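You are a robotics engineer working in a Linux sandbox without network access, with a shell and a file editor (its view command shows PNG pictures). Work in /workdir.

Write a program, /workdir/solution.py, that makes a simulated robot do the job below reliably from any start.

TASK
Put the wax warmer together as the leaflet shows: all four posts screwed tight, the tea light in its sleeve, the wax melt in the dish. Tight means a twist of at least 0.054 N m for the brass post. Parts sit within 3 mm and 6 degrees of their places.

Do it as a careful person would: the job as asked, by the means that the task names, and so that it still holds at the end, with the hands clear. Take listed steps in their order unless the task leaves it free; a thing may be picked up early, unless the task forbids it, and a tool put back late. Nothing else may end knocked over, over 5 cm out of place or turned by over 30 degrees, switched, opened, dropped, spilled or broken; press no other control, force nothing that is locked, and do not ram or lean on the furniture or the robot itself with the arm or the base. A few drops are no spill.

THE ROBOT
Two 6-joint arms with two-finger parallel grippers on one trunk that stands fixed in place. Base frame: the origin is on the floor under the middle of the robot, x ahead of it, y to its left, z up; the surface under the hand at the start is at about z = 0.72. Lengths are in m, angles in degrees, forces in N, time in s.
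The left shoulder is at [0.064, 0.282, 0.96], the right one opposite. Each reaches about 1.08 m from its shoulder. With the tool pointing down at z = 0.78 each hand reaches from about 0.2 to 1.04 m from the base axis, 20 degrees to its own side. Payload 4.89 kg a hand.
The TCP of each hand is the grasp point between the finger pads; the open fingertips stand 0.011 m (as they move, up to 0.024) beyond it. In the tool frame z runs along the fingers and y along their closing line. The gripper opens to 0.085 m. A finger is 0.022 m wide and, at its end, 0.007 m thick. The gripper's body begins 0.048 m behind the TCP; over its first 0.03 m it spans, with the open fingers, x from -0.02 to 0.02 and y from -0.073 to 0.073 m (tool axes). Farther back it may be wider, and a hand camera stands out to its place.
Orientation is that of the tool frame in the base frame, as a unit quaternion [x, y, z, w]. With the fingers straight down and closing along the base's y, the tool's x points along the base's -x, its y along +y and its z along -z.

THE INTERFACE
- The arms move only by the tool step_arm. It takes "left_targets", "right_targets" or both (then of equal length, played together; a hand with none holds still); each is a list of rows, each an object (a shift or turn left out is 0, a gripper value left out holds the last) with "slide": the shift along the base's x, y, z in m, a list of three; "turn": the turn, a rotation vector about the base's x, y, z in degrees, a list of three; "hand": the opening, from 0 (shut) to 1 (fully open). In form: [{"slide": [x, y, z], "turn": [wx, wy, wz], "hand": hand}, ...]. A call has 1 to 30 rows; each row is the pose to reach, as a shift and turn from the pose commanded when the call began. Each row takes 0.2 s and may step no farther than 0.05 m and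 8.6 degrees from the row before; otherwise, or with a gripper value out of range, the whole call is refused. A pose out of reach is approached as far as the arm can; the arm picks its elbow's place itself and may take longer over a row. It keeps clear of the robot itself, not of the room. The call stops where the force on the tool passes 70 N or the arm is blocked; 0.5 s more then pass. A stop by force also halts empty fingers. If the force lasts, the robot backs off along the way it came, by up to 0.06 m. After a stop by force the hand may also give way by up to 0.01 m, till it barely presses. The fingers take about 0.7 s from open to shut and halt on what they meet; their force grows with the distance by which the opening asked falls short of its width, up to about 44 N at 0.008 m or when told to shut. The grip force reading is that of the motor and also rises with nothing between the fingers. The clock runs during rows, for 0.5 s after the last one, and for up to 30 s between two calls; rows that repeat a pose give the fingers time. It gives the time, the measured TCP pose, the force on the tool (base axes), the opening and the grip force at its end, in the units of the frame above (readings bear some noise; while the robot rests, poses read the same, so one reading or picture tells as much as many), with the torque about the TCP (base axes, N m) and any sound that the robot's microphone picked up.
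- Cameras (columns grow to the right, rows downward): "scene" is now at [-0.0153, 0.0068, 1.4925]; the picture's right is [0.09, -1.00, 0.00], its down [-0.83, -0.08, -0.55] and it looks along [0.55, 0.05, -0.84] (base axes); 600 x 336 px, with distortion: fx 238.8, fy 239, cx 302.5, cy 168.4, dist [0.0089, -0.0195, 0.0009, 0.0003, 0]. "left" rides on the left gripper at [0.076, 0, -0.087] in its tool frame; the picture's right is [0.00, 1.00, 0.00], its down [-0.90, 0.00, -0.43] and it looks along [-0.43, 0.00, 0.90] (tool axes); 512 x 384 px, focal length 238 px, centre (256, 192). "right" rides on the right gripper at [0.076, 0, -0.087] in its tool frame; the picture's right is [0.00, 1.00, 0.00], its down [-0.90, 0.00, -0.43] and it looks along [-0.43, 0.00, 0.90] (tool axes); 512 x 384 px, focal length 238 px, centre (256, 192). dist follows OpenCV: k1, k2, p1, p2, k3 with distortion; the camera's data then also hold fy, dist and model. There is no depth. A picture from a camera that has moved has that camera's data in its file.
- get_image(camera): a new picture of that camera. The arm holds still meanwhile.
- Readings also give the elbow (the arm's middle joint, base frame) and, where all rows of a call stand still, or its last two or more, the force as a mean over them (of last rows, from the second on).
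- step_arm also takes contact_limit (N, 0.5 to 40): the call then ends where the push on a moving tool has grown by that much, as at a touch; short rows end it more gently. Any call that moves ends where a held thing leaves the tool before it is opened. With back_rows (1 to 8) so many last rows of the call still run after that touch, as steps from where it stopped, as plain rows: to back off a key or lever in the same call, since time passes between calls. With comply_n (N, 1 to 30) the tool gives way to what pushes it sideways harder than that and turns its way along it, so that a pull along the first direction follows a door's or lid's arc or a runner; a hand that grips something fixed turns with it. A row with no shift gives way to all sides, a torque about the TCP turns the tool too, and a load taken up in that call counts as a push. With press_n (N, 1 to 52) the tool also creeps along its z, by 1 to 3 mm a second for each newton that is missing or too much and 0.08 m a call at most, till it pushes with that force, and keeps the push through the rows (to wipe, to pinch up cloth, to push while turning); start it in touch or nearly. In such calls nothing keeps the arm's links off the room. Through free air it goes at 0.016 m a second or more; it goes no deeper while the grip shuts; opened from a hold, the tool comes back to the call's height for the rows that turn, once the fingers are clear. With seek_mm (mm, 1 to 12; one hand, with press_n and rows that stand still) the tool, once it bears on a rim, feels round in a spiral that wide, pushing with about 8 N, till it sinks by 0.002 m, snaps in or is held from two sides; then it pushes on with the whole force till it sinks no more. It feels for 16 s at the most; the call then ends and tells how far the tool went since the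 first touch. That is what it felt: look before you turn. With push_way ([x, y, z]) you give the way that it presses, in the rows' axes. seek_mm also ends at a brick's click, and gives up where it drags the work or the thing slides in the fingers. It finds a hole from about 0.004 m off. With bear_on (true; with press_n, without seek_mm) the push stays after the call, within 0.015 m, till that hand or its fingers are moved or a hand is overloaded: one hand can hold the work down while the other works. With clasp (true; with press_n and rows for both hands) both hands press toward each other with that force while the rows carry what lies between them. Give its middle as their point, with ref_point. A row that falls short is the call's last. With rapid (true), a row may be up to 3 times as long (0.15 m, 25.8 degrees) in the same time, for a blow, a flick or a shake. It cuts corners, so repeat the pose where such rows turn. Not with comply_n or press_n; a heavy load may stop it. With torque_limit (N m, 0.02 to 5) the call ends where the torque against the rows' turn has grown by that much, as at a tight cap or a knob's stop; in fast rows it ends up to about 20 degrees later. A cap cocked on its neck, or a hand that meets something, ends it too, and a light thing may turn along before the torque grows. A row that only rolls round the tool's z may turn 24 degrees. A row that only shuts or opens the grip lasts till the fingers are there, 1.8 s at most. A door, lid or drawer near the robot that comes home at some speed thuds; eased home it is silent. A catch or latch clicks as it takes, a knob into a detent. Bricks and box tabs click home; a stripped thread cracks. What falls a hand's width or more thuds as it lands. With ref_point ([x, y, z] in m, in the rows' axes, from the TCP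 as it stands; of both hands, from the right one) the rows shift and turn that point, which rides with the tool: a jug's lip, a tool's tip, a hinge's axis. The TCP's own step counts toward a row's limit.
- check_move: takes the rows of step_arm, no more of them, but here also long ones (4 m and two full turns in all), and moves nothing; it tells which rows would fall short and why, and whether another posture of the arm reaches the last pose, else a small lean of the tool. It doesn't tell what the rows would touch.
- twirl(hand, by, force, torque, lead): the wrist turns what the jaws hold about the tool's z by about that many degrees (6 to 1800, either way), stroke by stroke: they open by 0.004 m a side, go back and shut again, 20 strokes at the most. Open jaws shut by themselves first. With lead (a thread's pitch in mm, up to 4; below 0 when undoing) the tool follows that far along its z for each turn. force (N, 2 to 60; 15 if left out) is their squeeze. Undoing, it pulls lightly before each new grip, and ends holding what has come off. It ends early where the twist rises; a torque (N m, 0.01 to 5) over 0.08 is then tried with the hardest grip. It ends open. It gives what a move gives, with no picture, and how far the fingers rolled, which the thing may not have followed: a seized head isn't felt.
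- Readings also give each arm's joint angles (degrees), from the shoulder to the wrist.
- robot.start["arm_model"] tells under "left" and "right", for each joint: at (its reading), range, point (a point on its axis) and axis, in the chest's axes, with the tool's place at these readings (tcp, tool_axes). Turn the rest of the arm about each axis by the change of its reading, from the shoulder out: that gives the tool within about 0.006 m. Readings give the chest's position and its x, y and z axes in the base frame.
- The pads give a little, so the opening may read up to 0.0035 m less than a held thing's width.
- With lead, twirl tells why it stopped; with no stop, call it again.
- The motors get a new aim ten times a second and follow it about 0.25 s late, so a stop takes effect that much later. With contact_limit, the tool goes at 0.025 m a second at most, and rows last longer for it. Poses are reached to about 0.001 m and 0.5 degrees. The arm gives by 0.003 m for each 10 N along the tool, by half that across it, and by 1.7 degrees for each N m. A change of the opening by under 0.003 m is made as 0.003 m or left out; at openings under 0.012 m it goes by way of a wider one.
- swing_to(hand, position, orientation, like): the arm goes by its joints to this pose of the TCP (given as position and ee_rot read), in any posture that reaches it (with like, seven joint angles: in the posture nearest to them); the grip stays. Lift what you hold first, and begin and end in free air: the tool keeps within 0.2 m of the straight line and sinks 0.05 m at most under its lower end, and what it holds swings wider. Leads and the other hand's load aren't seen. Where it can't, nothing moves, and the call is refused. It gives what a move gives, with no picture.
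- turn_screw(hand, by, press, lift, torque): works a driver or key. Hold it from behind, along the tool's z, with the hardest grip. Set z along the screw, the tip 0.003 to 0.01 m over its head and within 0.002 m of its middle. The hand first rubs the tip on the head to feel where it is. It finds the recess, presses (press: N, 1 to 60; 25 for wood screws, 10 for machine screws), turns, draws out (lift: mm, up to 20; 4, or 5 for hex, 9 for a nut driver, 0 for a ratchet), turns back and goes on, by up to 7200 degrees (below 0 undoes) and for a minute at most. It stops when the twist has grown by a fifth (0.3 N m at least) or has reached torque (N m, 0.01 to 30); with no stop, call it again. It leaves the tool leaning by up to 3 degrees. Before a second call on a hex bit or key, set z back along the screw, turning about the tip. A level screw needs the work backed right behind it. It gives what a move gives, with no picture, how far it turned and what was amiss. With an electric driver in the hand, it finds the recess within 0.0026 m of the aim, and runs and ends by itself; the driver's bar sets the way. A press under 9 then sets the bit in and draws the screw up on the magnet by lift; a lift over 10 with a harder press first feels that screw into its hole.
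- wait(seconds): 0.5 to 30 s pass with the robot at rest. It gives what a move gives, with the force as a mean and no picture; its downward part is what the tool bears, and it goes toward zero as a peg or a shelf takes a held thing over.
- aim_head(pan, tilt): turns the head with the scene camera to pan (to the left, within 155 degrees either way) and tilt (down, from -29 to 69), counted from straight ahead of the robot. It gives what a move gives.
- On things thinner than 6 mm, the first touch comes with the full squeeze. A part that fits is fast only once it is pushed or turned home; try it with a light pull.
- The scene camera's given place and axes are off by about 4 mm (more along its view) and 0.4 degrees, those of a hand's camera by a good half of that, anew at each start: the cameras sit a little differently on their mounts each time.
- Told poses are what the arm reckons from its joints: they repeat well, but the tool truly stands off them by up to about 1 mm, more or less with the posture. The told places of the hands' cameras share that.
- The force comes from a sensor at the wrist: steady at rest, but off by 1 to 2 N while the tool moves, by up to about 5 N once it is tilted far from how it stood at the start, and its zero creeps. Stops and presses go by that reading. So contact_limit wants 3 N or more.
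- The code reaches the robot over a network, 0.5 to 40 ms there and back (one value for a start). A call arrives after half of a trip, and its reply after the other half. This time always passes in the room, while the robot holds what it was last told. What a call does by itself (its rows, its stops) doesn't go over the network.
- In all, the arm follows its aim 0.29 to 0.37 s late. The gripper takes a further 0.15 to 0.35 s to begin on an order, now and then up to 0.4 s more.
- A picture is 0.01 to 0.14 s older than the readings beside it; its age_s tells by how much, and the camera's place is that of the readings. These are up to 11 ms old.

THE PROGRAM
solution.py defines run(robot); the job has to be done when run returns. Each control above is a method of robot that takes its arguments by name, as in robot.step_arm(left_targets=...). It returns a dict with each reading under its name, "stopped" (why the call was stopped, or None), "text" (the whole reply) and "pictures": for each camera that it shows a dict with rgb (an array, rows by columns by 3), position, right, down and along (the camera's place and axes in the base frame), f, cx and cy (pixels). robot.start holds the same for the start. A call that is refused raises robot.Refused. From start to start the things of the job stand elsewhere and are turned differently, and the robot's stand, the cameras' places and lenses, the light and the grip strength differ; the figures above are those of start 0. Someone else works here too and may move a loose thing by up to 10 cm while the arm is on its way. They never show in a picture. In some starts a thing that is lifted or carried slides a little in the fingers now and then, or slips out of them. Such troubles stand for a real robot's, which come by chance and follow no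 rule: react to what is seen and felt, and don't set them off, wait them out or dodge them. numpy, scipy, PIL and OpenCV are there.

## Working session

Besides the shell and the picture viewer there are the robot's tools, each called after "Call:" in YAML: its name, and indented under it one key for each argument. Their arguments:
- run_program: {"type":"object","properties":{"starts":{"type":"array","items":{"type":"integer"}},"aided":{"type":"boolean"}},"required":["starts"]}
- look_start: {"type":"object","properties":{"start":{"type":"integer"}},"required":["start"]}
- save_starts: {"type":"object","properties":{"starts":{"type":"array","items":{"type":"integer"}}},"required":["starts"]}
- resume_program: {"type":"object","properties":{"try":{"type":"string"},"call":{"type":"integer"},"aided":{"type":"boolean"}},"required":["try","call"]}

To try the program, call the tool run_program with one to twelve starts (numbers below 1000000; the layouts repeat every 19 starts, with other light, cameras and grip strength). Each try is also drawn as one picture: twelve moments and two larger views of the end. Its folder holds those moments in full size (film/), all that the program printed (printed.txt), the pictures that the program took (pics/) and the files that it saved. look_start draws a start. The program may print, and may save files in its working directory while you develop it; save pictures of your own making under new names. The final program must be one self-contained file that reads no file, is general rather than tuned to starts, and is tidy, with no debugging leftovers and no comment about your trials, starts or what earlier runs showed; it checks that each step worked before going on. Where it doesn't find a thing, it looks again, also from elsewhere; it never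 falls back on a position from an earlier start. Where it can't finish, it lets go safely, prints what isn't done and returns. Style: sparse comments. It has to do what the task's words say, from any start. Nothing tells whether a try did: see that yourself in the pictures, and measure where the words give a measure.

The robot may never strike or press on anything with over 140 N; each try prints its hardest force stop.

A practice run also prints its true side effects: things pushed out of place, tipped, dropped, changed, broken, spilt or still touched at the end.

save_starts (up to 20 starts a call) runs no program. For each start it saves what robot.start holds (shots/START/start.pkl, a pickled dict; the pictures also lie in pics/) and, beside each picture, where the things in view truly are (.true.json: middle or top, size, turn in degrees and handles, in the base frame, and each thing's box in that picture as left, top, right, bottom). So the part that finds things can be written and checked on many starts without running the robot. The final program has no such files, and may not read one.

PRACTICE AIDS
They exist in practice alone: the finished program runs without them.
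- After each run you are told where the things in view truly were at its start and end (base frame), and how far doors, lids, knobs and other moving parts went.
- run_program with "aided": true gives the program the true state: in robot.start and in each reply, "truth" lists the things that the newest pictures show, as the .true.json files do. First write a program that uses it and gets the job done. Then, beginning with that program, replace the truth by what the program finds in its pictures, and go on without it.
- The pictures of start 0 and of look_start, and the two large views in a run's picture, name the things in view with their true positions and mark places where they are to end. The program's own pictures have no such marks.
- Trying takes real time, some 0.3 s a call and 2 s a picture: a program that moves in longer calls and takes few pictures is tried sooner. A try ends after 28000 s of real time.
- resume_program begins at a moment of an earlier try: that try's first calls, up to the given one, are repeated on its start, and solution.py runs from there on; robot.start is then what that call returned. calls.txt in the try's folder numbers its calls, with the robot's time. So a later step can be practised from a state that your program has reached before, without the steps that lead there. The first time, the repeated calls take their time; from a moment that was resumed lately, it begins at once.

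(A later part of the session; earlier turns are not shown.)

```bash
cd /workdir && cat dev/p1_core.py && cat dev/p2_see.py
```

```text
"""Assembles the wax warmer: posts, tea light, sleeve, top ring, dish, wax melt."""
from collections import namedtuple
from dataclasses import dataclass, replace

import cv2
import numpy as np
from scipy.optimize import least_squares
from scipy.spatial.transform import Rotation

UP = np.array([0.0, 0.0, 1.0])
DOWN = np.diag([-1.0, 1.0, -1.0])
QUARTER = np.pi / 2
rad = np.radians


class Trouble(Exception):
    """A step did not work out."""


def turn(vector):
    return Rotation.from_rotvec(vector).as_matrix()


def spin(angle):
    return turn([0.0, 0.0, angle])


def aim(heading, pitch=0.0):
    """Tool axes: fingers down, camera looking along heading, fingertips swung that way by pitch."""
    return spin(heading) @ turn([0.0, -pitch, 0.0]) @ DOWN


def way(angle):
    return np.stack([np.cos(angle), np.sin(angle), np.zeros_like(angle)], -1)


def bearing(vector):
    return np.arctan2(vector[..., 1], vector[..., 0])


def wrap(angle, period=2 * np.pi):
    return (angle + period / 2) % period - period / 2


def unit(vector):
    return vector / np.maximum(np.linalg.norm(vector, axis=-1, keepdims=True), 1e-12)


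def gap(a, b):
    return float(np.hypot(*(np.asarray(a)[:2] - np.asarray(b)[:2])))


def circle(radius, z, count=12):
    return radius * way(np.arange(count) * 2 * np.pi / count) + z * UP


def lattice(xs, ys, zs):
    return np.stack(np.meshgrid(xs, ys, zs, indexing='ij'), -1).reshape(-1, 3).astype(float)


# ---------------------------------------------------------------- the kit (m)

BENCH = 0.72
BASE_RADIUS, BASE_TOP, COLLAR_TOP = 0.0517, 0.020, 0.026
HOLES = circle(0.040, BASE_TOP, 4)
POST_RADIUS, POST_LENGTH, STUD, SHOULDER, STUD_DROP = 0.006, 0.091, 0.008, 0.081, 0.0045
SLOTS, RACK_TOP = lattice(0, [-0.072, -0.024, 0.024, 0.072], 0.004), 0.028
SHEET = turn([0.0, rad(27), 0.0])
TIGHT = 0.054

# Colours as log(red / green), log(blue / green) and log brightness against the bench, and their spreads.
CLAY = (0.47, -0.31, 0.0), (0.11, 0.11, 9.0)
WOOD = (0.20, -0.32, 0.0), (0.07, 0.12, 9.0)
AMBER = (0.24, -0.33, 0.0), (0.10, 0.15, 9.0)
BRASS = (0.25, -0.65, 0.0), (0.15, 0.28, 9.0)
PURPLE = (0.20, 0.33, 0.0), (0.09, 0.13, 9.0)
WHITE = (0.025, -0.03, 0.42), (0.05, 0.05, 0.17)
CREAM = (0.03, -0.055, 0.20), (0.025, 0.028, 0.17)

# shape: cylinders (x, y, radius, bottom, top), the flat ones being mere circles.
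# face: points that show the colour; around: points that do not.
Model = namedtuple('Model', 'shape colour face around')


def post_shape(x, y, foot, hidden=STUD):
    return [(x, y, 0.0058, foot + hidden, foot + SHOULDER), (x, y, 0.003, foot + SHOULDER, foot + 0.087)]


def sheet_spots(grow):
    """Points on (or, grown, around) the three large clay-coloured pictures of the leaflet."""
    spots = [(-0.1, 0.048, 0.027, 0.027), (0.15, 0.213, 0.036, 0.019), (0.1, 0.068, 0.016, 0.003),
             (0.1, 0.023, 0.016, 0.002)]
    dial = circle(1.0, 0.0)
    return np.vstack([np.c_[dial[:, 2], y + (a + grow) * dial[:, 0], z + (b + grow) * dial[:, 1]]
                      for y, z, a, b in spots]) @ SHEET.T


MODELS = {
    'base': Model([(0, 0, BASE_RADIUS, 0, BASE_TOP), (0, 0, 0.0225, BASE_TOP, COLLAR_TOP),
                   (0, 0, 0.0205, COLLAR_TOP, COLLAR_TOP)], CLAY,
                  np.vstack([circle(0.045, BASE_TOP), circle(0.008, BASE_TOP)]), circle(0.068, 0.01, 16)),
    'post': Model(post_shape(0, 0, 0) + [(0, 0, 0.0023, 0.0005, STUD), (0, 0, 0.0015, 0.087, POST_LENGTH)], BRASS,
                  lattice(0, 0, np.linspace(0.012, 0.078, 12)), lattice(0, [-0.014, 0.014], np.linspace(0, 0.09, 7))),
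    'tea light': Model([(0, 0, 0.019, 0, 0.0157)], WHITE,
                       np.vstack([circle(0.007, 0.016, 6), circle(0.014, 0.016)]), circle(0.028, 0.016, 16)),
    'sleeve': Model([(0, 0, 0.027, 0, 0.046), (0, 0, 0.024, 0.046, 0.046)], AMBER,
                    np.vstack([circle(0.022, 0.038), circle(0.022, 0.02)]), circle(0.05, 0.023, 16)),
    'top ring': Model([(0, 0, BASE_RADIUS, 0, 0.015), (0, 0, 0.0235, 0.015, 0.015)]
                      + [(x, y, 0.0035, 0.015, 0.015) for x, y, _ in HOLES], CLAY,
                      np.vstack([circle(0.031, 0.015), circle(0.046, 0.015)]),
                      np.vstack([circle(0.066, 0.008), circle(0.005, 0.008)])),
    'dish': Model([(0, 0, 0.029, 0.008, 0.024), (0, 0, 0.0255, 0.024, 0.024)], CREAM,
                  np.vstack([circle(0.01, 0.018, 6), circle(0.026, 0.022, 16)]), circle(0.042, 0.016, 16)),
    'wax melt': Model([(0, 0, 0.0153, 0, 0.02)], PURPLE,
                      np.vstack([circle(0.004, 0.01, 4), circle(0.01, 0.01, 8)]), circle(0.03, 0.01, 16)),
    'rack': Model([], WOOD, lattice([-0.011, 0.0], [-0.088, -0.048, -0.036, 0.0, 0.036, 0.048, 0.088], 0.022),
                  np.vstack([lattice([-0.04, 0.04], np.linspace(-0.09, 0.09, 5), 0.0),
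                             lattice([-0.02, -0.01, 0.0], [-0.116, -0.108, 0.125], 0.018)])),
    'leaflet': Model([], CLAY, sheet_spots(0.0), sheet_spots(0.014)),
}

# grip: width between the pads; tips: height of the fingertips on the part; seat: height of its foot when fitted;
# rim: how much higher it rests when it misses its seat.
Part = namedtuple('Part', 'radius height grip tips seat rim')
PARTS = {
    'tea light': Part(0.019, 0.016, 0.038, 0.0072, 0.020, 0.006),
    'sleeve': Part(0.027, 0.046, 0.054, 0.024, 0.020, 0.006),
    'top ring': Part(0.052, 0.015, 0.031, 0.002, 0.092, 0.010),
    'dish': Part(0.029, 0.024, 0.058, 0.010, 0.099, 0.008),
    'wax melt': Part(0.016, 0.020, 0.032, 0.011, 0.113, 0.010),
}


# ---------------------------------------------------------------- seeing

@dataclass
class Thing:
    model: Model
    position: np.ndarray
    axes: np.ndarray
    support: float = 0.0

    @property
    def yaw(self):
        return float(bearing(self.axes[:, 0]))

    @property
    def upright(self):
        return self.axes[2, 2] > 0.9

    @property
    def middle(self):
        return self.at(self.model.face.mean(0))

    def at(self, local):
        return self.position + np.asarray(local, float) @ self.axes.T

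    def moved(self, change):
        """Shifted by x, y, z and turned about the upright through its middle."""
        twist = spin(change[3])
        return Thing(self.model, self.middle + change[:3] - twist @ (self.middle - self.position), twist @ self.axes)


def camera_pose(picture):
    axes = np.array([picture[key] for key in ('right', 'down', 'along')], float).T
    return np.array(picture['position'], float), Rotation.from_matrix(axes).as_matrix()


class View:
    """One picture; blockers are spheres (x, y, z, radius) that stand in its way."""
    EDGE = 0.025

    def __init__(self, picture, pose=None, blockers=()):
        self.position, self.axes = pose or camera_pose(picture)
        self.focal = np.array([picture['f'], picture.get('fy', picture['f'])], float)
        self.centre = np.array([picture['cx'], picture['cy']], float) - 0.5
        self.dist = np.array(picture.get('dist', np.zeros(5)), float)
        rgb = cv2.GaussianBlur(np.asarray(picture['rgb'], np.float32)[..., :3], (0, 0), 0.6) + 6
        self.clear = np.zeros(rgb.shape[:2], np.float32)
        self.clear[4:-4, 4:-4] = 1
        for sphere in blockers:
            self.hide(sphere[:3] + circle(sphere[3], 0.0) @ self.axes.T)

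        opponent = rgb @ np.array([[0.33, 1.2, 0.6], [0.34, -1.2, 0.6], [0.33, 0, -1.2]], np.float32)
        level = cv2.GaussianBlur(opponent[..., 0], (0, 0), 5)[..., None] + 15
        self.slopes = [cv2.Scharr(opponent, -1, *order, scale=1 / 32) / level for order in ((1, 0), (0, 1))]
        grain = ((self.slopes[0] + 1j * self.slopes[1]) ** 2).sum(-1)
        grain /= np.abs(grain) + self.EDGE ** 2
        self.grain = np.dstack([grain.real, grain.imag]).astype(np.float32)

        self.tint = np.log(rgb) @ np.array([[1, 0, 1 / 3], [-1, -1, 1 / 3], [0, 1, 1 / 3]], np.float32)
        bench = self.read(self.tint, self.project(lattice(np.arange(0.3, 0.8, 0.01), np.arange(-0.4, 0.4, 0.01), BENCH)))
        grey = bench[(np.hypot(bench[:, 0], bench[:, 1]) < 0.2) & (bench[:, 2] > 4.2)]
        if len(grey):
            self.tint -= np.median(grey, axis=0)

    def hide(self, corners):
        corners = corners[(corners - self.position) @ self.axes[:, 2] > 0.005]
        if len(corners) > 2:
            cv2.fillConvexPoly(self.clear, cv2.convexHull(self.project(corners).round().astype(np.int32)), 0)

    def project(self, points):
        local = (points - self.position) @ self.axes
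        flat = local[..., :2] / np.maximum(local[..., 2:], 1e-3)
        k1, k2, p1, p2, k3 = self.dist
        x, y, r2 = flat[..., 0], flat[..., 1], np.minimum((flat ** 2).sum(-1), 2.5)
        bent = flat * (1 + r2 * (k1 + r2 * (k2 + r2 * k3)))[..., None]
        bent += np.stack([2 * p1 * x * y + p2 * (r2 + 2 * x * x), p1 * (r2 + 2 * y * y) + 2 * p2 * x * y], -1)
        return np.clip(bent * self.focal + self.centre, -1e4, 1e4)

    @staticmethod
    def read(image, pixels):
        grid = np.ascontiguousarray(pixels.reshape(len(pixels), -1, 2), np.float32)
        return cv2.remap(image, grid, None, cv2.INTER_LINEAR).reshape(pixels.shape[:-1] + image.shape[2:])

    def likeness(self, model, positions, axes):
        """How well the colours suit the model at each position, from 0 to 1."""
        pixels = [self.project(positions[:, None] + points @ axes.T) for points in (model.face, model.around)]
        tints, seen = ([self.read(image, each) for each in pixels] for image in (self.tint, self.clear))
        ground = np.median(np.where(seen[1][..., None] > 0, tints[1], 0), axis=1, keepdims=True)
        colour, spread = model.colour
        colour = colour + np.clip(ground, [-0.04, -0.04, -1], [0.04, 0.04, 1])
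        face, around = ((np.exp(-0.5 * (((tint - colour) / spread) ** 2).sum(-1)) * mask).sum(1)
                        / np.maximum(mask.sum(1), 0.7 * mask.shape[1]) for tint, mask in zip(tints, seen))
        return face * (1 - around) ** 2

    def spot(self, model, positions, attitudes, count=4):
        """The likeliest poses, well apart; each attitude is a set of axes with the height of the middle."""
        positions = positions[self.read(self.clear, self.project(positions)) > 0]
        if not len(positions):
            return []
        starts = [positions + height * UP - axes @ model.face.mean(0) for axes, height in attitudes]
        scores = np.array([self.likeness(model, start, axes) for start, (axes, _) in zip(starts, attitudes)])
        found = []
        while len(found) < count and scores.max() > 0.15:
            k, n = np.unravel_index(scores.argmax(), scores.shape)
            found.append(Thing(model, starts[k][n], attitudes[k][0], float(scores[k, n])))
            scores[:, np.linalg.norm(positions - positions[n], axis=1) < 0.04] = 0
        return found

    def outline(self, thing, cover=()):
        """The thing's visible edges: points, their pixels and their normals in the picture."""
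        eye = (self.position - thing.position) @ thing.axes
        step = 2.2 * np.linalg.norm(eye) / self.focal[0]
        points, tangents = [], []
        for x, y, radius, bottom, top in thing.model.shape:
            angles = np.linspace(0, 2 * np.pi, max(12, int(np.sqrt(radius * 0.012) * 2 * np.pi / step)), endpoint=False)
            for z in {bottom, top}:
                points.append(radius * way(angles) + [x, y, z])
                tangents.append(way(angles + np.pi / 2))
            heights = np.arange(bottom + step, top - step / 2, 1.5 * step)
            toward = eye - [x, y, 0]
            half = np.arccos(min(1.0, radius / max(np.hypot(*toward[:2]), 1e-6)))
            for side in (-half, half):
                points.append(radius * way(bearing(toward) + side) + [x, y, 0] + heights[:, None] * UP)
                tangents.append(np.tile(UP, (len(heights), 1)))
        points, tangents = thing.at(np.vstack(points)), np.vstack(tangents) @ thing.axes.T
        keep = self.read(self.clear, self.project(points)) > 0.5
        for other in (thing, *cover):
            keep &= ~self.behind(other, points)
        points, tangents = points[keep], tangents[keep]
        pixels = self.project(points)
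        along = unit(self.project(points + 1e-4 * tangents) - pixels)
        return points, pixels, along[:, ::-1] * [1, -1]

    def behind(self, thing, points):
        local = (points - thing.position) @ thing.axes
        rays = (self.position - thing.position) @ thing.axes - local
        rays[:, 2] += 1e-9
        hidden = np.zeros(len(points), bool)
        for x, y, radius, bottom, top in thing.model.shape:
            if top > bottom:
                ends = np.sort((np.array([bottom + 1e-4, top - 1e-4]) - local[:, 2:]) / rays[:, 2:], axis=1)
                first, last, out = np.maximum(ends[:, 0], 0), np.minimum(ends[:, 1], 1), local[:, :2] - [x, y]
                nearest = np.clip(-(out * rays[:, :2]).sum(1) / ((rays[:, :2] ** 2).sum(1) + 1e-12), first, last)
                hidden |= (first < last) & (np.hypot(*(out + nearest[:, None] * rays[:, :2]).T) < 0.985 * radius)
        return hidden

    def edges(self, pixels, normals, reach):
        """For each sample: how far along its normal the picture's edge lies, and how clear that is."""
        offsets = np.arange(-reach - 0.5, reach + 0.6, 0.5)
        grid = pixels[:, None] + offsets[:, None] * normals[:, None]
        slope = sum(self.read(self.slopes[k], grid) * normals[:, None, k:k + 1] for k in (0, 1))
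        profile = np.linalg.norm(slope, axis=-1)
        before, peak, after = profile[:, :-2], profile[:, 1:-1], profile[:, 2:]
        clear = np.where((peak >= before) & (peak > after), peak ** 2 / (peak ** 2 + self.EDGE ** 2), 0)
        best = np.arange(len(pixels)), np.argmax(clear * np.exp(-(offsets[1:-1] / reach) ** 2), axis=1)
        shift = 0.25 * (after - before)[best] / np.maximum((2 * peak - before - after)[best], 1e-6)
        return offsets[1:-1][best[1]] + np.clip(shift, -0.25, 0.25), clear[best]

    def scan(self, thing, reach, turns=(0.0,), cover=()):
        """The level shift and turn at which the thing's edges match best."""
        step = 1.2 * np.linalg.norm(self.position - thing.position) / self.focal[0]
        ticks = np.arange(-int(reach / step), int(reach / step) + 1) * step
        shifts = lattice(ticks, ticks, 0.0)
        best, found = -1.0, thing
        for angle in turns:
            points, _, normals = self.outline(thing.moved([0, 0, 0, angle]), cover)
            if len(points) < 12:
                continue
            double = np.c_[normals[:, 0] ** 2 - normals[:, 1] ** 2, 2 * normals[:, 0] * normals[:, 1]]
            scores = (self.read(self.grain, self.project(points + shifts[:, None])) * double).sum(-1).mean(1)
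            if scores.max() > best:
                best, found = scores.max(), thing.moved([*shifts[scores.argmax()], angle])
        return found

    def fit(self, thing, slack=(0.01, 0.01, 0.001, 0.2), cover=()):
        """Draws the thing onto the picture's edges; slack is how far each of x, y, z and yaw is in doubt."""
        change, nudges, fitted = np.zeros(4), np.diag([1e-4, 1e-4, 1e-4, 2e-3]), thing.moved(np.zeros(4))
        for reach, soft in ((2.5, 1.5), (2.0, 1.0), (1.5, 0.6), (1.5, 0.5), (1.5, 0.5)):
            points, pixels, normals = self.outline(fitted, cover)
            if len(points) < 12:
                return fitted
            misses, clear = self.edges(pixels, normals, reach)
            local = (points - fitted.position) @ fitted.axes
            slopes = np.stack([((self.project(fitted.moved(nudge).at(local)) - pixels) * normals).sum(1) / nudge.max()
                               for nudge in nudges], 1)
            weights, prior = clear / (1 + (misses / soft) ** 2), 1 / np.square(slack)
            change += np.linalg.solve((slopes.T * weights) @ slopes + np.diag(prior),
                                      (slopes.T * weights) @ misses - prior * change)
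            fitted = thing.moved(change)
        fitted.support = float(np.mean(clear * (np.abs(misses) < 0.8)))
        return fitted


def calibrate(sightings):
    """The hand camera's offset on its mount, from fits of one resting thing; also the thing's place and the misfit."""
    def misfit(unknown):
        errors = list(unknown[:6] / ([0.003] * 3 + [rad(0.3)] * 3))
        for view, thing in sightings:
            twist = view.axes @ turn(unknown[3:6]) @ view.axes.T
            place = view.position + view.axes @ unknown[:3] + twist @ (thing.position - view.position)
            yaw = bearing(twist @ thing.axes[:, 0])
            errors += [*(place - unknown[6:9]) / 0.0004, wrap(yaw - unknown[9], np.pi / 2) / rad(0.15)]
        return errors

    first = sightings[0][1]
    result = least_squares(misfit, np.r_[np.zeros(6), first.position, first.yaw], x_scale=0.001)
    return result.x[:6], Thing(first.model, result.x[6:9], spin(result.x[9])), np.abs(result.fun).max()
```

```bash
cd /workdir && cat dev/p3_arm.py && cat dev/a2.py
```

```text
# ---------------------------------------------------------------- moving

class Obstacles:
    """Boxes (middle, axes, half sizes) and upright cylinders (x, y, radius, top) over the bench."""

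    def __init__(self, floor, boxes=(), cylinders=()):
        self.floor, self.boxes, self.cylinders = floor, list(boxes), list(cylinders)

    def distance(self, points):
        nearest = np.ones(points.shape[:-1])
        for middle, axes, half in self.boxes:
            out = np.abs((points - middle) @ axes) - half
            nearest = np.minimum(nearest, np.linalg.norm(np.maximum(out, 0), axis=-1) + np.minimum(out.max(-1), 0))
        for x, y, radius, top in self.cylinders:
            side, over = np.hypot(points[..., 0] - x, points[..., 1] - y) - radius, points[..., 2] - top
            outside = np.hypot(np.maximum(side, 0), np.maximum(over, 0))
            nearest = np.minimum(nearest, outside + np.minimum(np.maximum(side, over), 0))
        return nearest


def tip_reach(width):
    """How far the fingertips stand beyond the TCP at this opening."""
    return np.sqrt(0.057 ** 2 - (width / 2 - 0.005) ** 2) - 0.033


def hand_spheres(width):
    """Spheres (x, y, z, radius) in the tool frame; the first twelve are the fingers."""
    tip, half = tip_reach(width), width / 2
    pairs = [(x, s) for x in (-1, 1) for s in (-1, 1)]
    spheres = [(0.007 * x, s * (half + 0.004), tip - 0.004, 0.0045) for x, s in pairs]
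    spheres += [(0.005 * x, s * (half + 0.007), tip - back, 0.008) for x, s in pairs for back in (0.015, 0.029)]
    knee, hip = np.array([half + 0.024, tip - 0.049]), np.array([0.053 + 0.1 * width, -0.064 - 0.25 * width])
    for y, z in (knee, (knee + hip) / 2, hip, (half + 0.004, tip - 0.048)):
        spheres += [(0.009 * x, s * y, z, 0.012) for x, s in pairs]
    spheres += [(0, y, -0.073, 0.025) for y in (-0.02, 0.02)]
    spheres += [(0, 0, z, 0.041) for z in (-0.118, -0.15, -0.18, -0.21)] + [(0, 0, -0.255, 0.052)]
    spheres += [(x, y, -0.098, 0.018) for x in (0.087, -0.042) for y in (-0.012, 0.012)] + [(0.056, 0, -0.113, 0.012)]
    return np.array(spheres)


class Arm:
    UPPER, FORE, ASIDE, WRIST, TOOL = 0.425, 0.392, 0.134, 0.1, 0.242

    def __init__(self, robot, name):
        self.robot, self.name, self.state = robot, name, robot.start
        self.side = 1 if name == 'right' else -1
        self.root = np.array([0.06, -0.42 * self.side, 0.96])
        self.load = np.zeros((0, 4))

    def call(self, control, **arguments):
        self.state = getattr(self.robot, control)(**arguments)
        return self.state

    def rows(self, rows, **options):
        return self.call('step_arm', **{self.name + '_targets': rows}, **options)

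    def reading(self, name):
        return self.state[f'{self.name}_{name}']

    @property
    def position(self):
        return np.array(self.reading('position'), float)

    @property
    def axes(self):
        return Rotation.from_quat(self.reading('ee_rot')).as_matrix()

    @property
    def width(self):
        return self.reading('gripper_width')

    def posture(self, positions, axes):
        """For each pose: reach to spare, swing and roll angles, and points along the arm."""
        tool = axes[:, :, 2]
        wrist = positions - self.TOOL * tool
        out = wrist - self.root
        span = np.maximum(np.hypot(out[:, 0], out[:, 1]), self.ASIDE + 1e-6)
        swing = bearing(out) - self.side * np.arcsin(self.ASIDE / span)
        ahead, left = way(swing), way(swing + np.pi / 2)
        link = unit(np.cross(tool, left))
        bend = wrist - self.WRIST * link
        far, high = ((bend - self.root) * ahead).sum(1), bend[:, 2] - self.root[2]
        stretch = np.hypot(far, high)
        lift = np.arctan2(high, far) + np.arccos(
            np.clip((self.UPPER ** 2 + stretch ** 2 - self.FORE ** 2) / (2 * self.UPPER * stretch), -1, 1))
        elbow = self.root + self.UPPER * (np.cos(lift)[:, None] * ahead + np.sin(lift)[:, None] * UP)
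        roll = np.arctan2((np.cross(-axes[:, :, 0], link) * tool).sum(1), (-axes[:, :, 0] * link).sum(1))
        spare = np.minimum(self.UPPER + self.FORE - 0.006 - stretch, np.minimum(span - 0.2, stretch - 0.2))
        spare = np.minimum(spare, (rad(168) - np.abs(roll)) * 0.1)
        end = bend - self.side * self.ASIDE * left
        points = [elbow + (end - elbow) * t for t in np.linspace(0, 1, 9)]
        points += [end + (bend - end) * t for t in (-0.1, 0.5, 1.0)] + [bend - 0.02 * link, (bend + wrist) / 2]
        return spare, swing, roll, np.stack(points, 1)

    def clearance(self, obstacles, positions, axes, width, load=None):
        """Free space round arm, hand and load at each pose; -1 where the pose is out of reach."""
        positions, axes = np.reshape(positions, (-1, 3)), np.reshape(axes, (-1, 3, 3))
        spare, _, _, links = self.posture(positions, axes)
        hand = hand_spheres(width)
        spheres = np.vstack([hand, self.load if load is None else load])
        points = np.concatenate([positions[:, None] + np.einsum('nij,mj->nmi', axes, spheres[:, :3]), links], 1)
        radii = np.concatenate([spheres[:, 3], np.full(links.shape[1], 0.052)])
        may_go_low = np.zeros(len(radii))
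        may_go_low[:12] = may_go_low[len(hand):len(spheres)] = 0.03
        free = np.minimum(obstacles.distance(points), points[..., 2] - obstacles.floor + may_go_low) - radii
        return np.where(spare > 0, free.min(1), -1.0)

    def unfold(self, position, axes):
        """A pose as position, lean and heading, the heading counted so that the wrist stays within its turn."""
        tool = axes[:, 2]
        lean = unit(np.cross(-UP, tool)) * np.arccos(np.clip(-tool[2], -1, 1))
        _, swing, roll, _ = self.posture(position[None], axes[None])
        near = swing[0] + roll[0]
        return np.r_[position, lean[:2], near + wrap(bearing(-(turn(-lean) @ axes)[:, 0]) - near)]

    @staticmethod
    def between(start, end, step, angle):
        change = end - start
        swing = np.hypot(change[3], change[4]) + abs(change[5]) / (1 if np.abs(change[:5]).max() > 0.004 else 2)
        count = int(max(1, np.ceil(np.linalg.norm(change[:3]) / step), np.ceil(swing / angle)))
        path = start + change * np.linspace(0, 1, count + 1)[:, None]
        zero = np.zeros(len(path))
        return path[:, :3], turn(np.c_[path[:, 3:5], zero]) @ turn(np.c_[zero, zero, path[:, 5]]) @ DOWN

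    def route(self, obstacles, position, axes, width, margin=0.015):
        """Waypoints of a free path; near its ends it may be as tight as they are."""
        start, goal = self.unfold(self.position, self.axes), self.unfold(position, axes)
        ends = self.clearance(obstacles, [self.position, position], [self.axes, axes], width)
        if ends[1] < -0.5:
            raise Trouble('a place is out of reach')

        def free(a, b):
            positions, frames = self.between(a, b, 0.012, rad(6))
            need = margin
            for end, room in zip((start, goal), ends):
                need = np.minimum(need, room - 0.002 + 0.2 * np.linalg.norm(positions - end[:3], axis=1))
            return (self.clearance(obstacles, positions, frames, width) >= np.maximum(need, -0.5))[1:].all()

        random = np.random.default_rng(0)
        options = [[]]
        for rise in (0.02, 0.05, 0.09):
            high = max(start[2], goal[2]) + rise
            options.append([np.r_[end[:2], high, end[3:]] for end in (start, goal)])
        for spread in np.linspace(0.3, 2.0, 400):
            shares = np.sort(random.uniform(size=random.integers(1, 4)))
            jitter = spread * random.normal(size=(len(shares), 6)) * [0.06, 0.06, 0.04, 0.2, 0.2, 0.4]
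            jitter[:, 2] = np.abs(jitter[:, 2])
            options.append(list(start + shares[:, None] * (goal - start) + jitter))
        for vias in options:
            stops = [start, *vias, goal]
            if all(free(a, b) for a, b in zip(stops, stops[1:])):
                return stops
        raise Trouble('no free path')

    def follow(self, stops, step=0.03, hand=None, **options):
        """Runs through the waypoints; gives the reason of a stop, if any."""
        legs = [self.between(a, b, step, rad(8)) for a, b in zip(stops, stops[1:])]
        poses = [pose for positions, frames in legs for pose in zip(positions[1:], frames[1:])]
        poses += [poses[-1]] * 2
        origin, frame = legs[0][0][0], legs[0][1][0]
        while poses:
            rows = []
            while poses and len(rows) < 30:
                twist = Rotation.from_matrix(poses[0][1] @ frame.T).as_rotvec(degrees=True)
                if np.linalg.norm(twist) > 160:
                    break
                last = poses.pop(0)
                rows.append({'slide': (last[0] - origin).tolist(), 'turn': twist.tolist()})
            if hand is not None:
                rows[0]['hand'] = min(1.0, hand / 0.085)
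            origin, frame = last
            if self.rows(rows, **options)['stopped']:
                return self.state['stopped']
        return None

    def line(self, position, axes=None, **options):
        axes = self.axes if axes is None else axes
        return self.follow([self.unfold(self.position, self.axes), self.unfold(position, axes)], **options)

    def travel(self, obstacles, position, axes, hand=None):
        stops = self.route(obstacles, position, axes, max(self.width, hand or 0))
        if self.follow(stops, step=0.025 if len(self.load) else 0.04, hand=hand):
            raise Trouble(self.state['stopped'])

    def settle(self, position, axes):
        for _ in range(3):
            off = Rotation.from_matrix(axes @ self.axes.T).magnitude()
            if np.linalg.norm(position - self.position) < 0.00035 and off < rad(0.3):
                break
            self.line(position, axes, step=0.01)

    def touch(self, position, axes=None, step=0.0015, force=4):
        """Creeps toward the position; tells whether something was met."""
        return bool(self.line(position, axes, step=step, contact_limit=force))

    def open(self, width):
        self.rows([{'hand': min(1.0, width / 0.085)}])

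    def close(self):
        self.rows([{'hand': 0.0}])
        return self.width

import pickle
NAMES = {'tea light': 'tea light', 'sleeve': 'amber glass sleeve', 'top ring': 'top ring', 'dish': 'melt dish', 'wax melt': 'wax melt', 'base': 'warmer base'}
class Aided:
    def __init__(s, robot):
        s.robot = robot; s.arm = Arm(robot, 'right'); s.left = Arm(robot, 'left'); s.T = {}; s.z = 0.72; s.n = 0
        s.take(robot.start['truth']); s.rack = sorted([np.array(t['centre']) for t in s.P], key=lambda p: p[1])
        s.fitted = []; s.done = []; s.inrack = list(s.rack)
    def take(s, T):
        s.P = [t for t in T if t['name'] == 'brass post']
        for t in T:
            if t['name'] in s.T and t['name'] != 'brass post' and 'yaw' in t and gap(t['centre'], s.T[t['name']]['centre']) > 0.015 and NAMES.get(getattr(s, 'held', None)) != t['name']:
                print('   MOVED', t['name'], s.T[t['name']]['centre'], t['centre'], t['tilt'], 'at', s.tag)
            s.T[t['name']] = t
    def look(s, tag, cam='right'):
        s.tag = tag
        r = s.robot.get_image(camera=cam); s.take(r['truth'])
        q = dict(r['pictures'][cam]); q['truth'] = r['truth']; q['state'] = {k: v for k, v in s.arm.state.items() if k not in ('pictures', 'arm_model', 'truth')}
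        q['rgb'] = cv2.imencode('.png', q['rgb'])[1]
        pickle.dump(q, open('%03d_%s.pkl' % (s.n, tag.replace(' ', '')), 'wb')); s.n += 1
    def at(s, n): return np.r_[s.T[NAMES[n]]['centre'][:2], s.z]
    def yaw(s, n): return rad(s.T[NAMES[n]]['yaw'])
    def holes(s): return s.at('base') + UP * BASE_TOP + HOLE_CIRCLE * way(s.yaw('base') + rad(45) + np.arange(4) * np.pi / 2)
    def obst(s, skip=None):
        r = s.rack[-1]; I = np.eye(3)
        boxes = [(np.array([r[0], r[1] + 0.39, 1.0]), I, np.array([0.23, 0.3, 1.0])), (np.array([r[0] - 0.28, r[1] + 0.385, 0.51]), I, np.array([0.06, 0.3, 0.5])),
                 (np.array([r[0] + 0.35, 0, 1]), I, np.array([0.1, 2, 1])), (np.array([r[0], r[1] - 0.072, s.z]), I, np.array([0.016, 0.096, RACK_TOP]))]
        L = s.T.get('wax warmer leaflet') or dict(centre=[r[0] + 0.15, r[1] - 0.25, 0], yaw=-90)
        A = spin(rad(L['yaw'] + 90)); foot = np.r_[L['centre'][:2], s.z] - 0.094 * A[:, 0]; B = A @ turn([0, rad(27), 0])
        boxes.append((foot + B @ [0.02, 0, 0.144], B, np.array([0.02, 0.21, 0.144])))
        cyl = [(*s.at(n)[:2], k.radius, s.z + k.height + (k.seat if n in s.done else 0)) for n, k in PARTS.items() if n != skip]
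        cyl += [(*s.at('base')[:2], BASE_RADIUS, s.z + COLLAR_TOP)] + [(*s.holes()[k][:2], POST_RADIUS, s.z + 0.106) for k in s.fitted]
        cyl += [(*p[:2], POST_RADIUS, s.z + 0.095) for p in s.inrack]
        for n in ('label feeder', 'wax melt box', 'cedar candle tin'):
            if n in s.T: t = s.T[n]; cyl.append((*t['centre'][:2], np.hypot(*t['size'][:2]) / 2, t['foot_top_z'][1]))
        return Obstacles(s.z, boxes, cyl)
    def best(s, ob, cands, width, rise=0.05):
        P = np.array([c[0] for c in cands]); A = np.array([c[1] for c in cands]); cost = np.array([c[2] for c in cands])
        free = np.min([s.arm.clearance(ob, P + UP * h, A, width) for h in (0, rise / 2, rise)], 0)
        roll = s.arm.posture(P, A)[2]
        k = np.argmax(np.minimum(free, 0.025) * 100 - cost - 0.1 * np.abs(roll) - 10 * (free < 0.002))
        print('    grasp', np.round(np.degrees(cands[k][3:])), 'free %.3f' % free[k])
        return cands[k]
    def inhand(s, n, tag):
        s.look(tag)
        t = min(s.P, key=lambda t: np.linalg.norm(t['centre'] - s.arm.position)) if n == 'post' else s.T[NAMES[n]]
        d = s.arm.axes.T @ (t['centre'] - s.arm.position)
        print('    inhand', tag, np.round(d * 1000, 1), 'tilt', t['tilt'], 'w', s.arm.width, s.arm.reading('finger_force'), s.arm.state['t'])
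        return t
    def post(s, k):
        a = s.arm; p = s.inrack.pop(0); ob = s.obst(); G = np.r_[p[:2], s.z + RACK_FLOOR + SHOULDER - 0.015]
        c = [(G + (0.012 - tip_reach(0.012)) * aim(h, t)[:, 2], aim(h, t), (t - rad(30)) * 3, h, t) for h in rad(np.arange(-30, 120, 5.)) for t in rad([30, 35, 40, 45, 50])]
        P, A, *_ = s.best(ob, c, 0.03)
        a.travel(ob, P + UP * 0.045, A, hand=0.03); s.look('rack')
        a.line(P, A, step=0.015); a.settle(P, A); a.close()
        a.line(P + UP * 0.05, A, step=0.012); s.inhand('post', 'lift post')
        tip = A.T @ (np.r_[p[:2], s.z + RACK_FLOOR] - P); a.load = np.array([[*(tip + A.T @ UP * h), 0.007] for h in (0.006, 0.02, 0.04)])
        a.travel(ob, s.holes()[k] + UP * 0.03 - A @ tip, A); t = s.inhand('post', 'carry post')
        tip = a.axes.T @ (np.r_[t['centre'][:2], t['foot_top_z'][0]] - a.position) if t['tilt'] < 1 else tip
        Q = s.holes()[k] - A @ tip
        a.line(Q + UP * 0.005, A, step=0.01); a.settle(Q + UP * 0.005, A); s.inhand('post', 'over hole')
        m = a.touch(Q - UP * 0.008, A); print('  post', k, 'depth %.1f' % ((Q - a.position)[2] * 1000), m, a.reading('ft_force'))
        a.open(0.03); a.load = a.load[:0]; a.line(a.position + UP * 0.04, A); s.fitted.append(k)
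        H = s.holes()[k] + UP * (SHOULDER - STUD_DROP + tip_reach(0.012) - 0.024)
        h = a.posture(H[None], aim(0)[None])[1][0] + rad(162); a.travel(s.obst(), H + UP * 0.04, aim(h), hand=0.03); s.look('before twirl')
        H = s.holes()[k] + UP * (SHOULDER - STUD_DROP + tip_reach(0.012) - 0.024); y0 = s.T['warmer base']['yaw']; t0 = a.state['t']
        a.line(H, aim(h), step=0.015); a.settle(H, aim(h)); tot = 0; log = []; zero = a.reading('moment')[2]
        here = lambda: a.unfold(a.position, a.axes)[5]
        grip = False
        for i in range(12):
            left = np.degrees(here() - h) + 324
            if left < 60:
                a.open(0.022); d = np.degrees(h - here()); n = int(np.ceil(d / 23.5))
                a.rows([{'turn': [0, 0, d * (j + 1) / n]} for j in range(n)] + [{'turn': [0, 0, d]}]); grip = False; left = 324
            if not grip: a.close(); grip = True
            step, limit = (23, 0.07) if tot < 1150 else (11, 0.05); h0 = here()
            r = a.rows([{'turn': [0, 0, -step * (j + 1)]} for j in range(int(left / step))], torque_limit=limit, press_n=5)
            tot += np.degrees(h0 - here()); log.append((int(tot), bool(r['stopped']), round(r['t'] - t0)))
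            if r['stopped']:
                M = [round(a.rows([{'turn': [0, 0, -3]}] * 2, press_n=6)['right_moment'][2] - zero, 2) for j in range(3)]; log.append(M)
                if np.mean(M[1:]) > 0.06: break
        print('  twirled', log, y0, end=' ')
        a.open(0.03); a.line(a.position + UP * 0.05); s.look('tight'); print(s.T['warmer base']['yaw'])
    def part(s, n):
        a = s.arm; K = PARTS[n]; wide = min(0.085, K.grip + (0.016 if n == 'top ring' else 0.026))
        for i in range(6):
            ob = s.obst(n); p = s.at(n); c = []
            for h in (s.yaw(n) + np.arange(4) * np.pi / 2 if n == 'top ring' else rad(np.arange(0, 360, 10.))):
                for t in rad([0] if n == 'top ring' else [0, 15, 25, 35, 45, 52, -15, -25, -35, -45, -52]):
                    A = aim(h, t); tips = p + way(h) * 0.008 * np.sin(t) + UP * (max(0.002, K.tips - 0.02 * abs(np.sin(t))) + 0.011 * abs(np.sin(t)))
                    if n == 'top ring': tips = tips + A[:, 1] * 0.0364
                    c.append((tips - tip_reach(K.grip) * A[:, 2], A, abs(t) * 2 + 2 * (t != 0), h, t))
            P, A, _, h, t = s.best(ob, c, wide, 0.06)
            a.travel(s.obst(), P + UP * 0.06, A, hand=0.085); s.look('see ' + n)
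            if gap(p, s.at(n)) > 0.003: continue
            a.line(P + UP * 0.02, A, step=0.015, hand=wide); s.look('near ' + n)
            if gap(p, s.at(n)) > 0.003: a.line(P + UP * 0.06, A); continue
            a.line(P, A, step=0.008); a.close(); s.held = n; s.inhand(n, 'grip ' + n)
            foot = A.T @ (p - P); a.load = np.array([[*(foot + A.T @ (way(b) * (K.radius - 0.008) + UP * 0.007)), 0.009] for b in rad(np.arange(0, 360, 30.))])
            a.line(P + UP * 0.05, A, step=0.012); s.inhand(n, 'lift ' + n)
            if t == 0: break
            spots = np.array([[x, y, s.z] for x in s.rack[0][0] - np.arange(0.07, 0.26, 0.02) for y in np.arange(-0.2, 0.3, 0.02)])
            spots = spots[(ob.distance(spots + UP * 0.005) > 0.07) & (np.linalg.norm(spots[:, :2] - a.root[:2], axis=1) < 0.85)]
            q = spots[np.argmin(np.linalg.norm(spots - p, axis=1))]
            a.travel(ob, q + UP * 0.02 - A @ foot, A); s.inhand(n, 'stage ' + n); a.touch(q - UP * 0.004 - A @ foot, A, step=0.002); a.open(wide); a.load = a.load[:0]
            a.line(a.position + UP * 0.06, A); s.look('staged ' + n); s.held = None
        ob = s.obst(n); b = s.at('base')
        h2 = bearing(b - a.root) + wrap(s.yaw('base') - bearing(b - a.root), np.pi / 2); A = aim(h2); top = max(K.seat, 0.106) + 0.02
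        a.travel(ob, b + UP * top - A @ foot, A); s.inhand(n, 'carry ' + n)
        b = s.at('base'); Q = b + UP * K.seat - A @ foot; clear = {'tea light': 0.012, 'sleeve': 0.022, 'top ring': 0.014, 'dish': 0.012, 'wax melt': 0.02}[n]
        a.line(b + UP * top - A @ foot, A); a.line(Q + UP * clear, A, step=0.01, contact_limit=5); a.settle(Q + UP * clear, A); s.inhand(n, 'over ' + n)
        m = a.touch(Q - UP * 0.012, A); print('  ', n, 'short %.1f' % ((a.position - Q)[2] * 1000), m, a.reading('ft_force'))
        s.inhand(n, 'down ' + n)
        a.open(K.grip + 0.008); a.load = a.load[:0]; a.line(np.r_[a.position[:2], max(a.position[2] + 0.04, s.z + 0.15)], A, step=0.015); a.open(0.085); s.look('placed ' + n); s.done.append(n); s.held = None
        t = s.T[NAMES[n]]; print('   placed', n, np.round((s.at(n) - s.at('base')) * 1000), t['tilt'], t['foot_top_z'])

def run(robot):
    s = Aided(robot); a = s.arm
    s.left.line(np.array([0.22, 0.22, 1.08]), aim(0), step=0.04)
    a.state = s.left.state
    try:
        s.look('scene', 'scene')
        a.travel(s.obst(), np.array([s.rack[0][0] - 0.12, 0.05, 1.03]), aim(0)); s.look('survey'); s.look('scene', 'scene')
        for dh, t, z in ((-100, 0, 0.08), (0, 30, 0.07), (0, -25, 0.09), (100, 0, 0.08)):
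            b = s.at('base'); a.travel(s.obst(), b + UP * z, aim(bearing(b - a.root) + rad(dh), rad(t))); s.look('cal')
        for k in range(4): s.post(k)
        for n in PARTS: s.part(n)
    except Trouble as e:
        print('TROUBLE', e, s.tag)
    print('\n' * 3)
```

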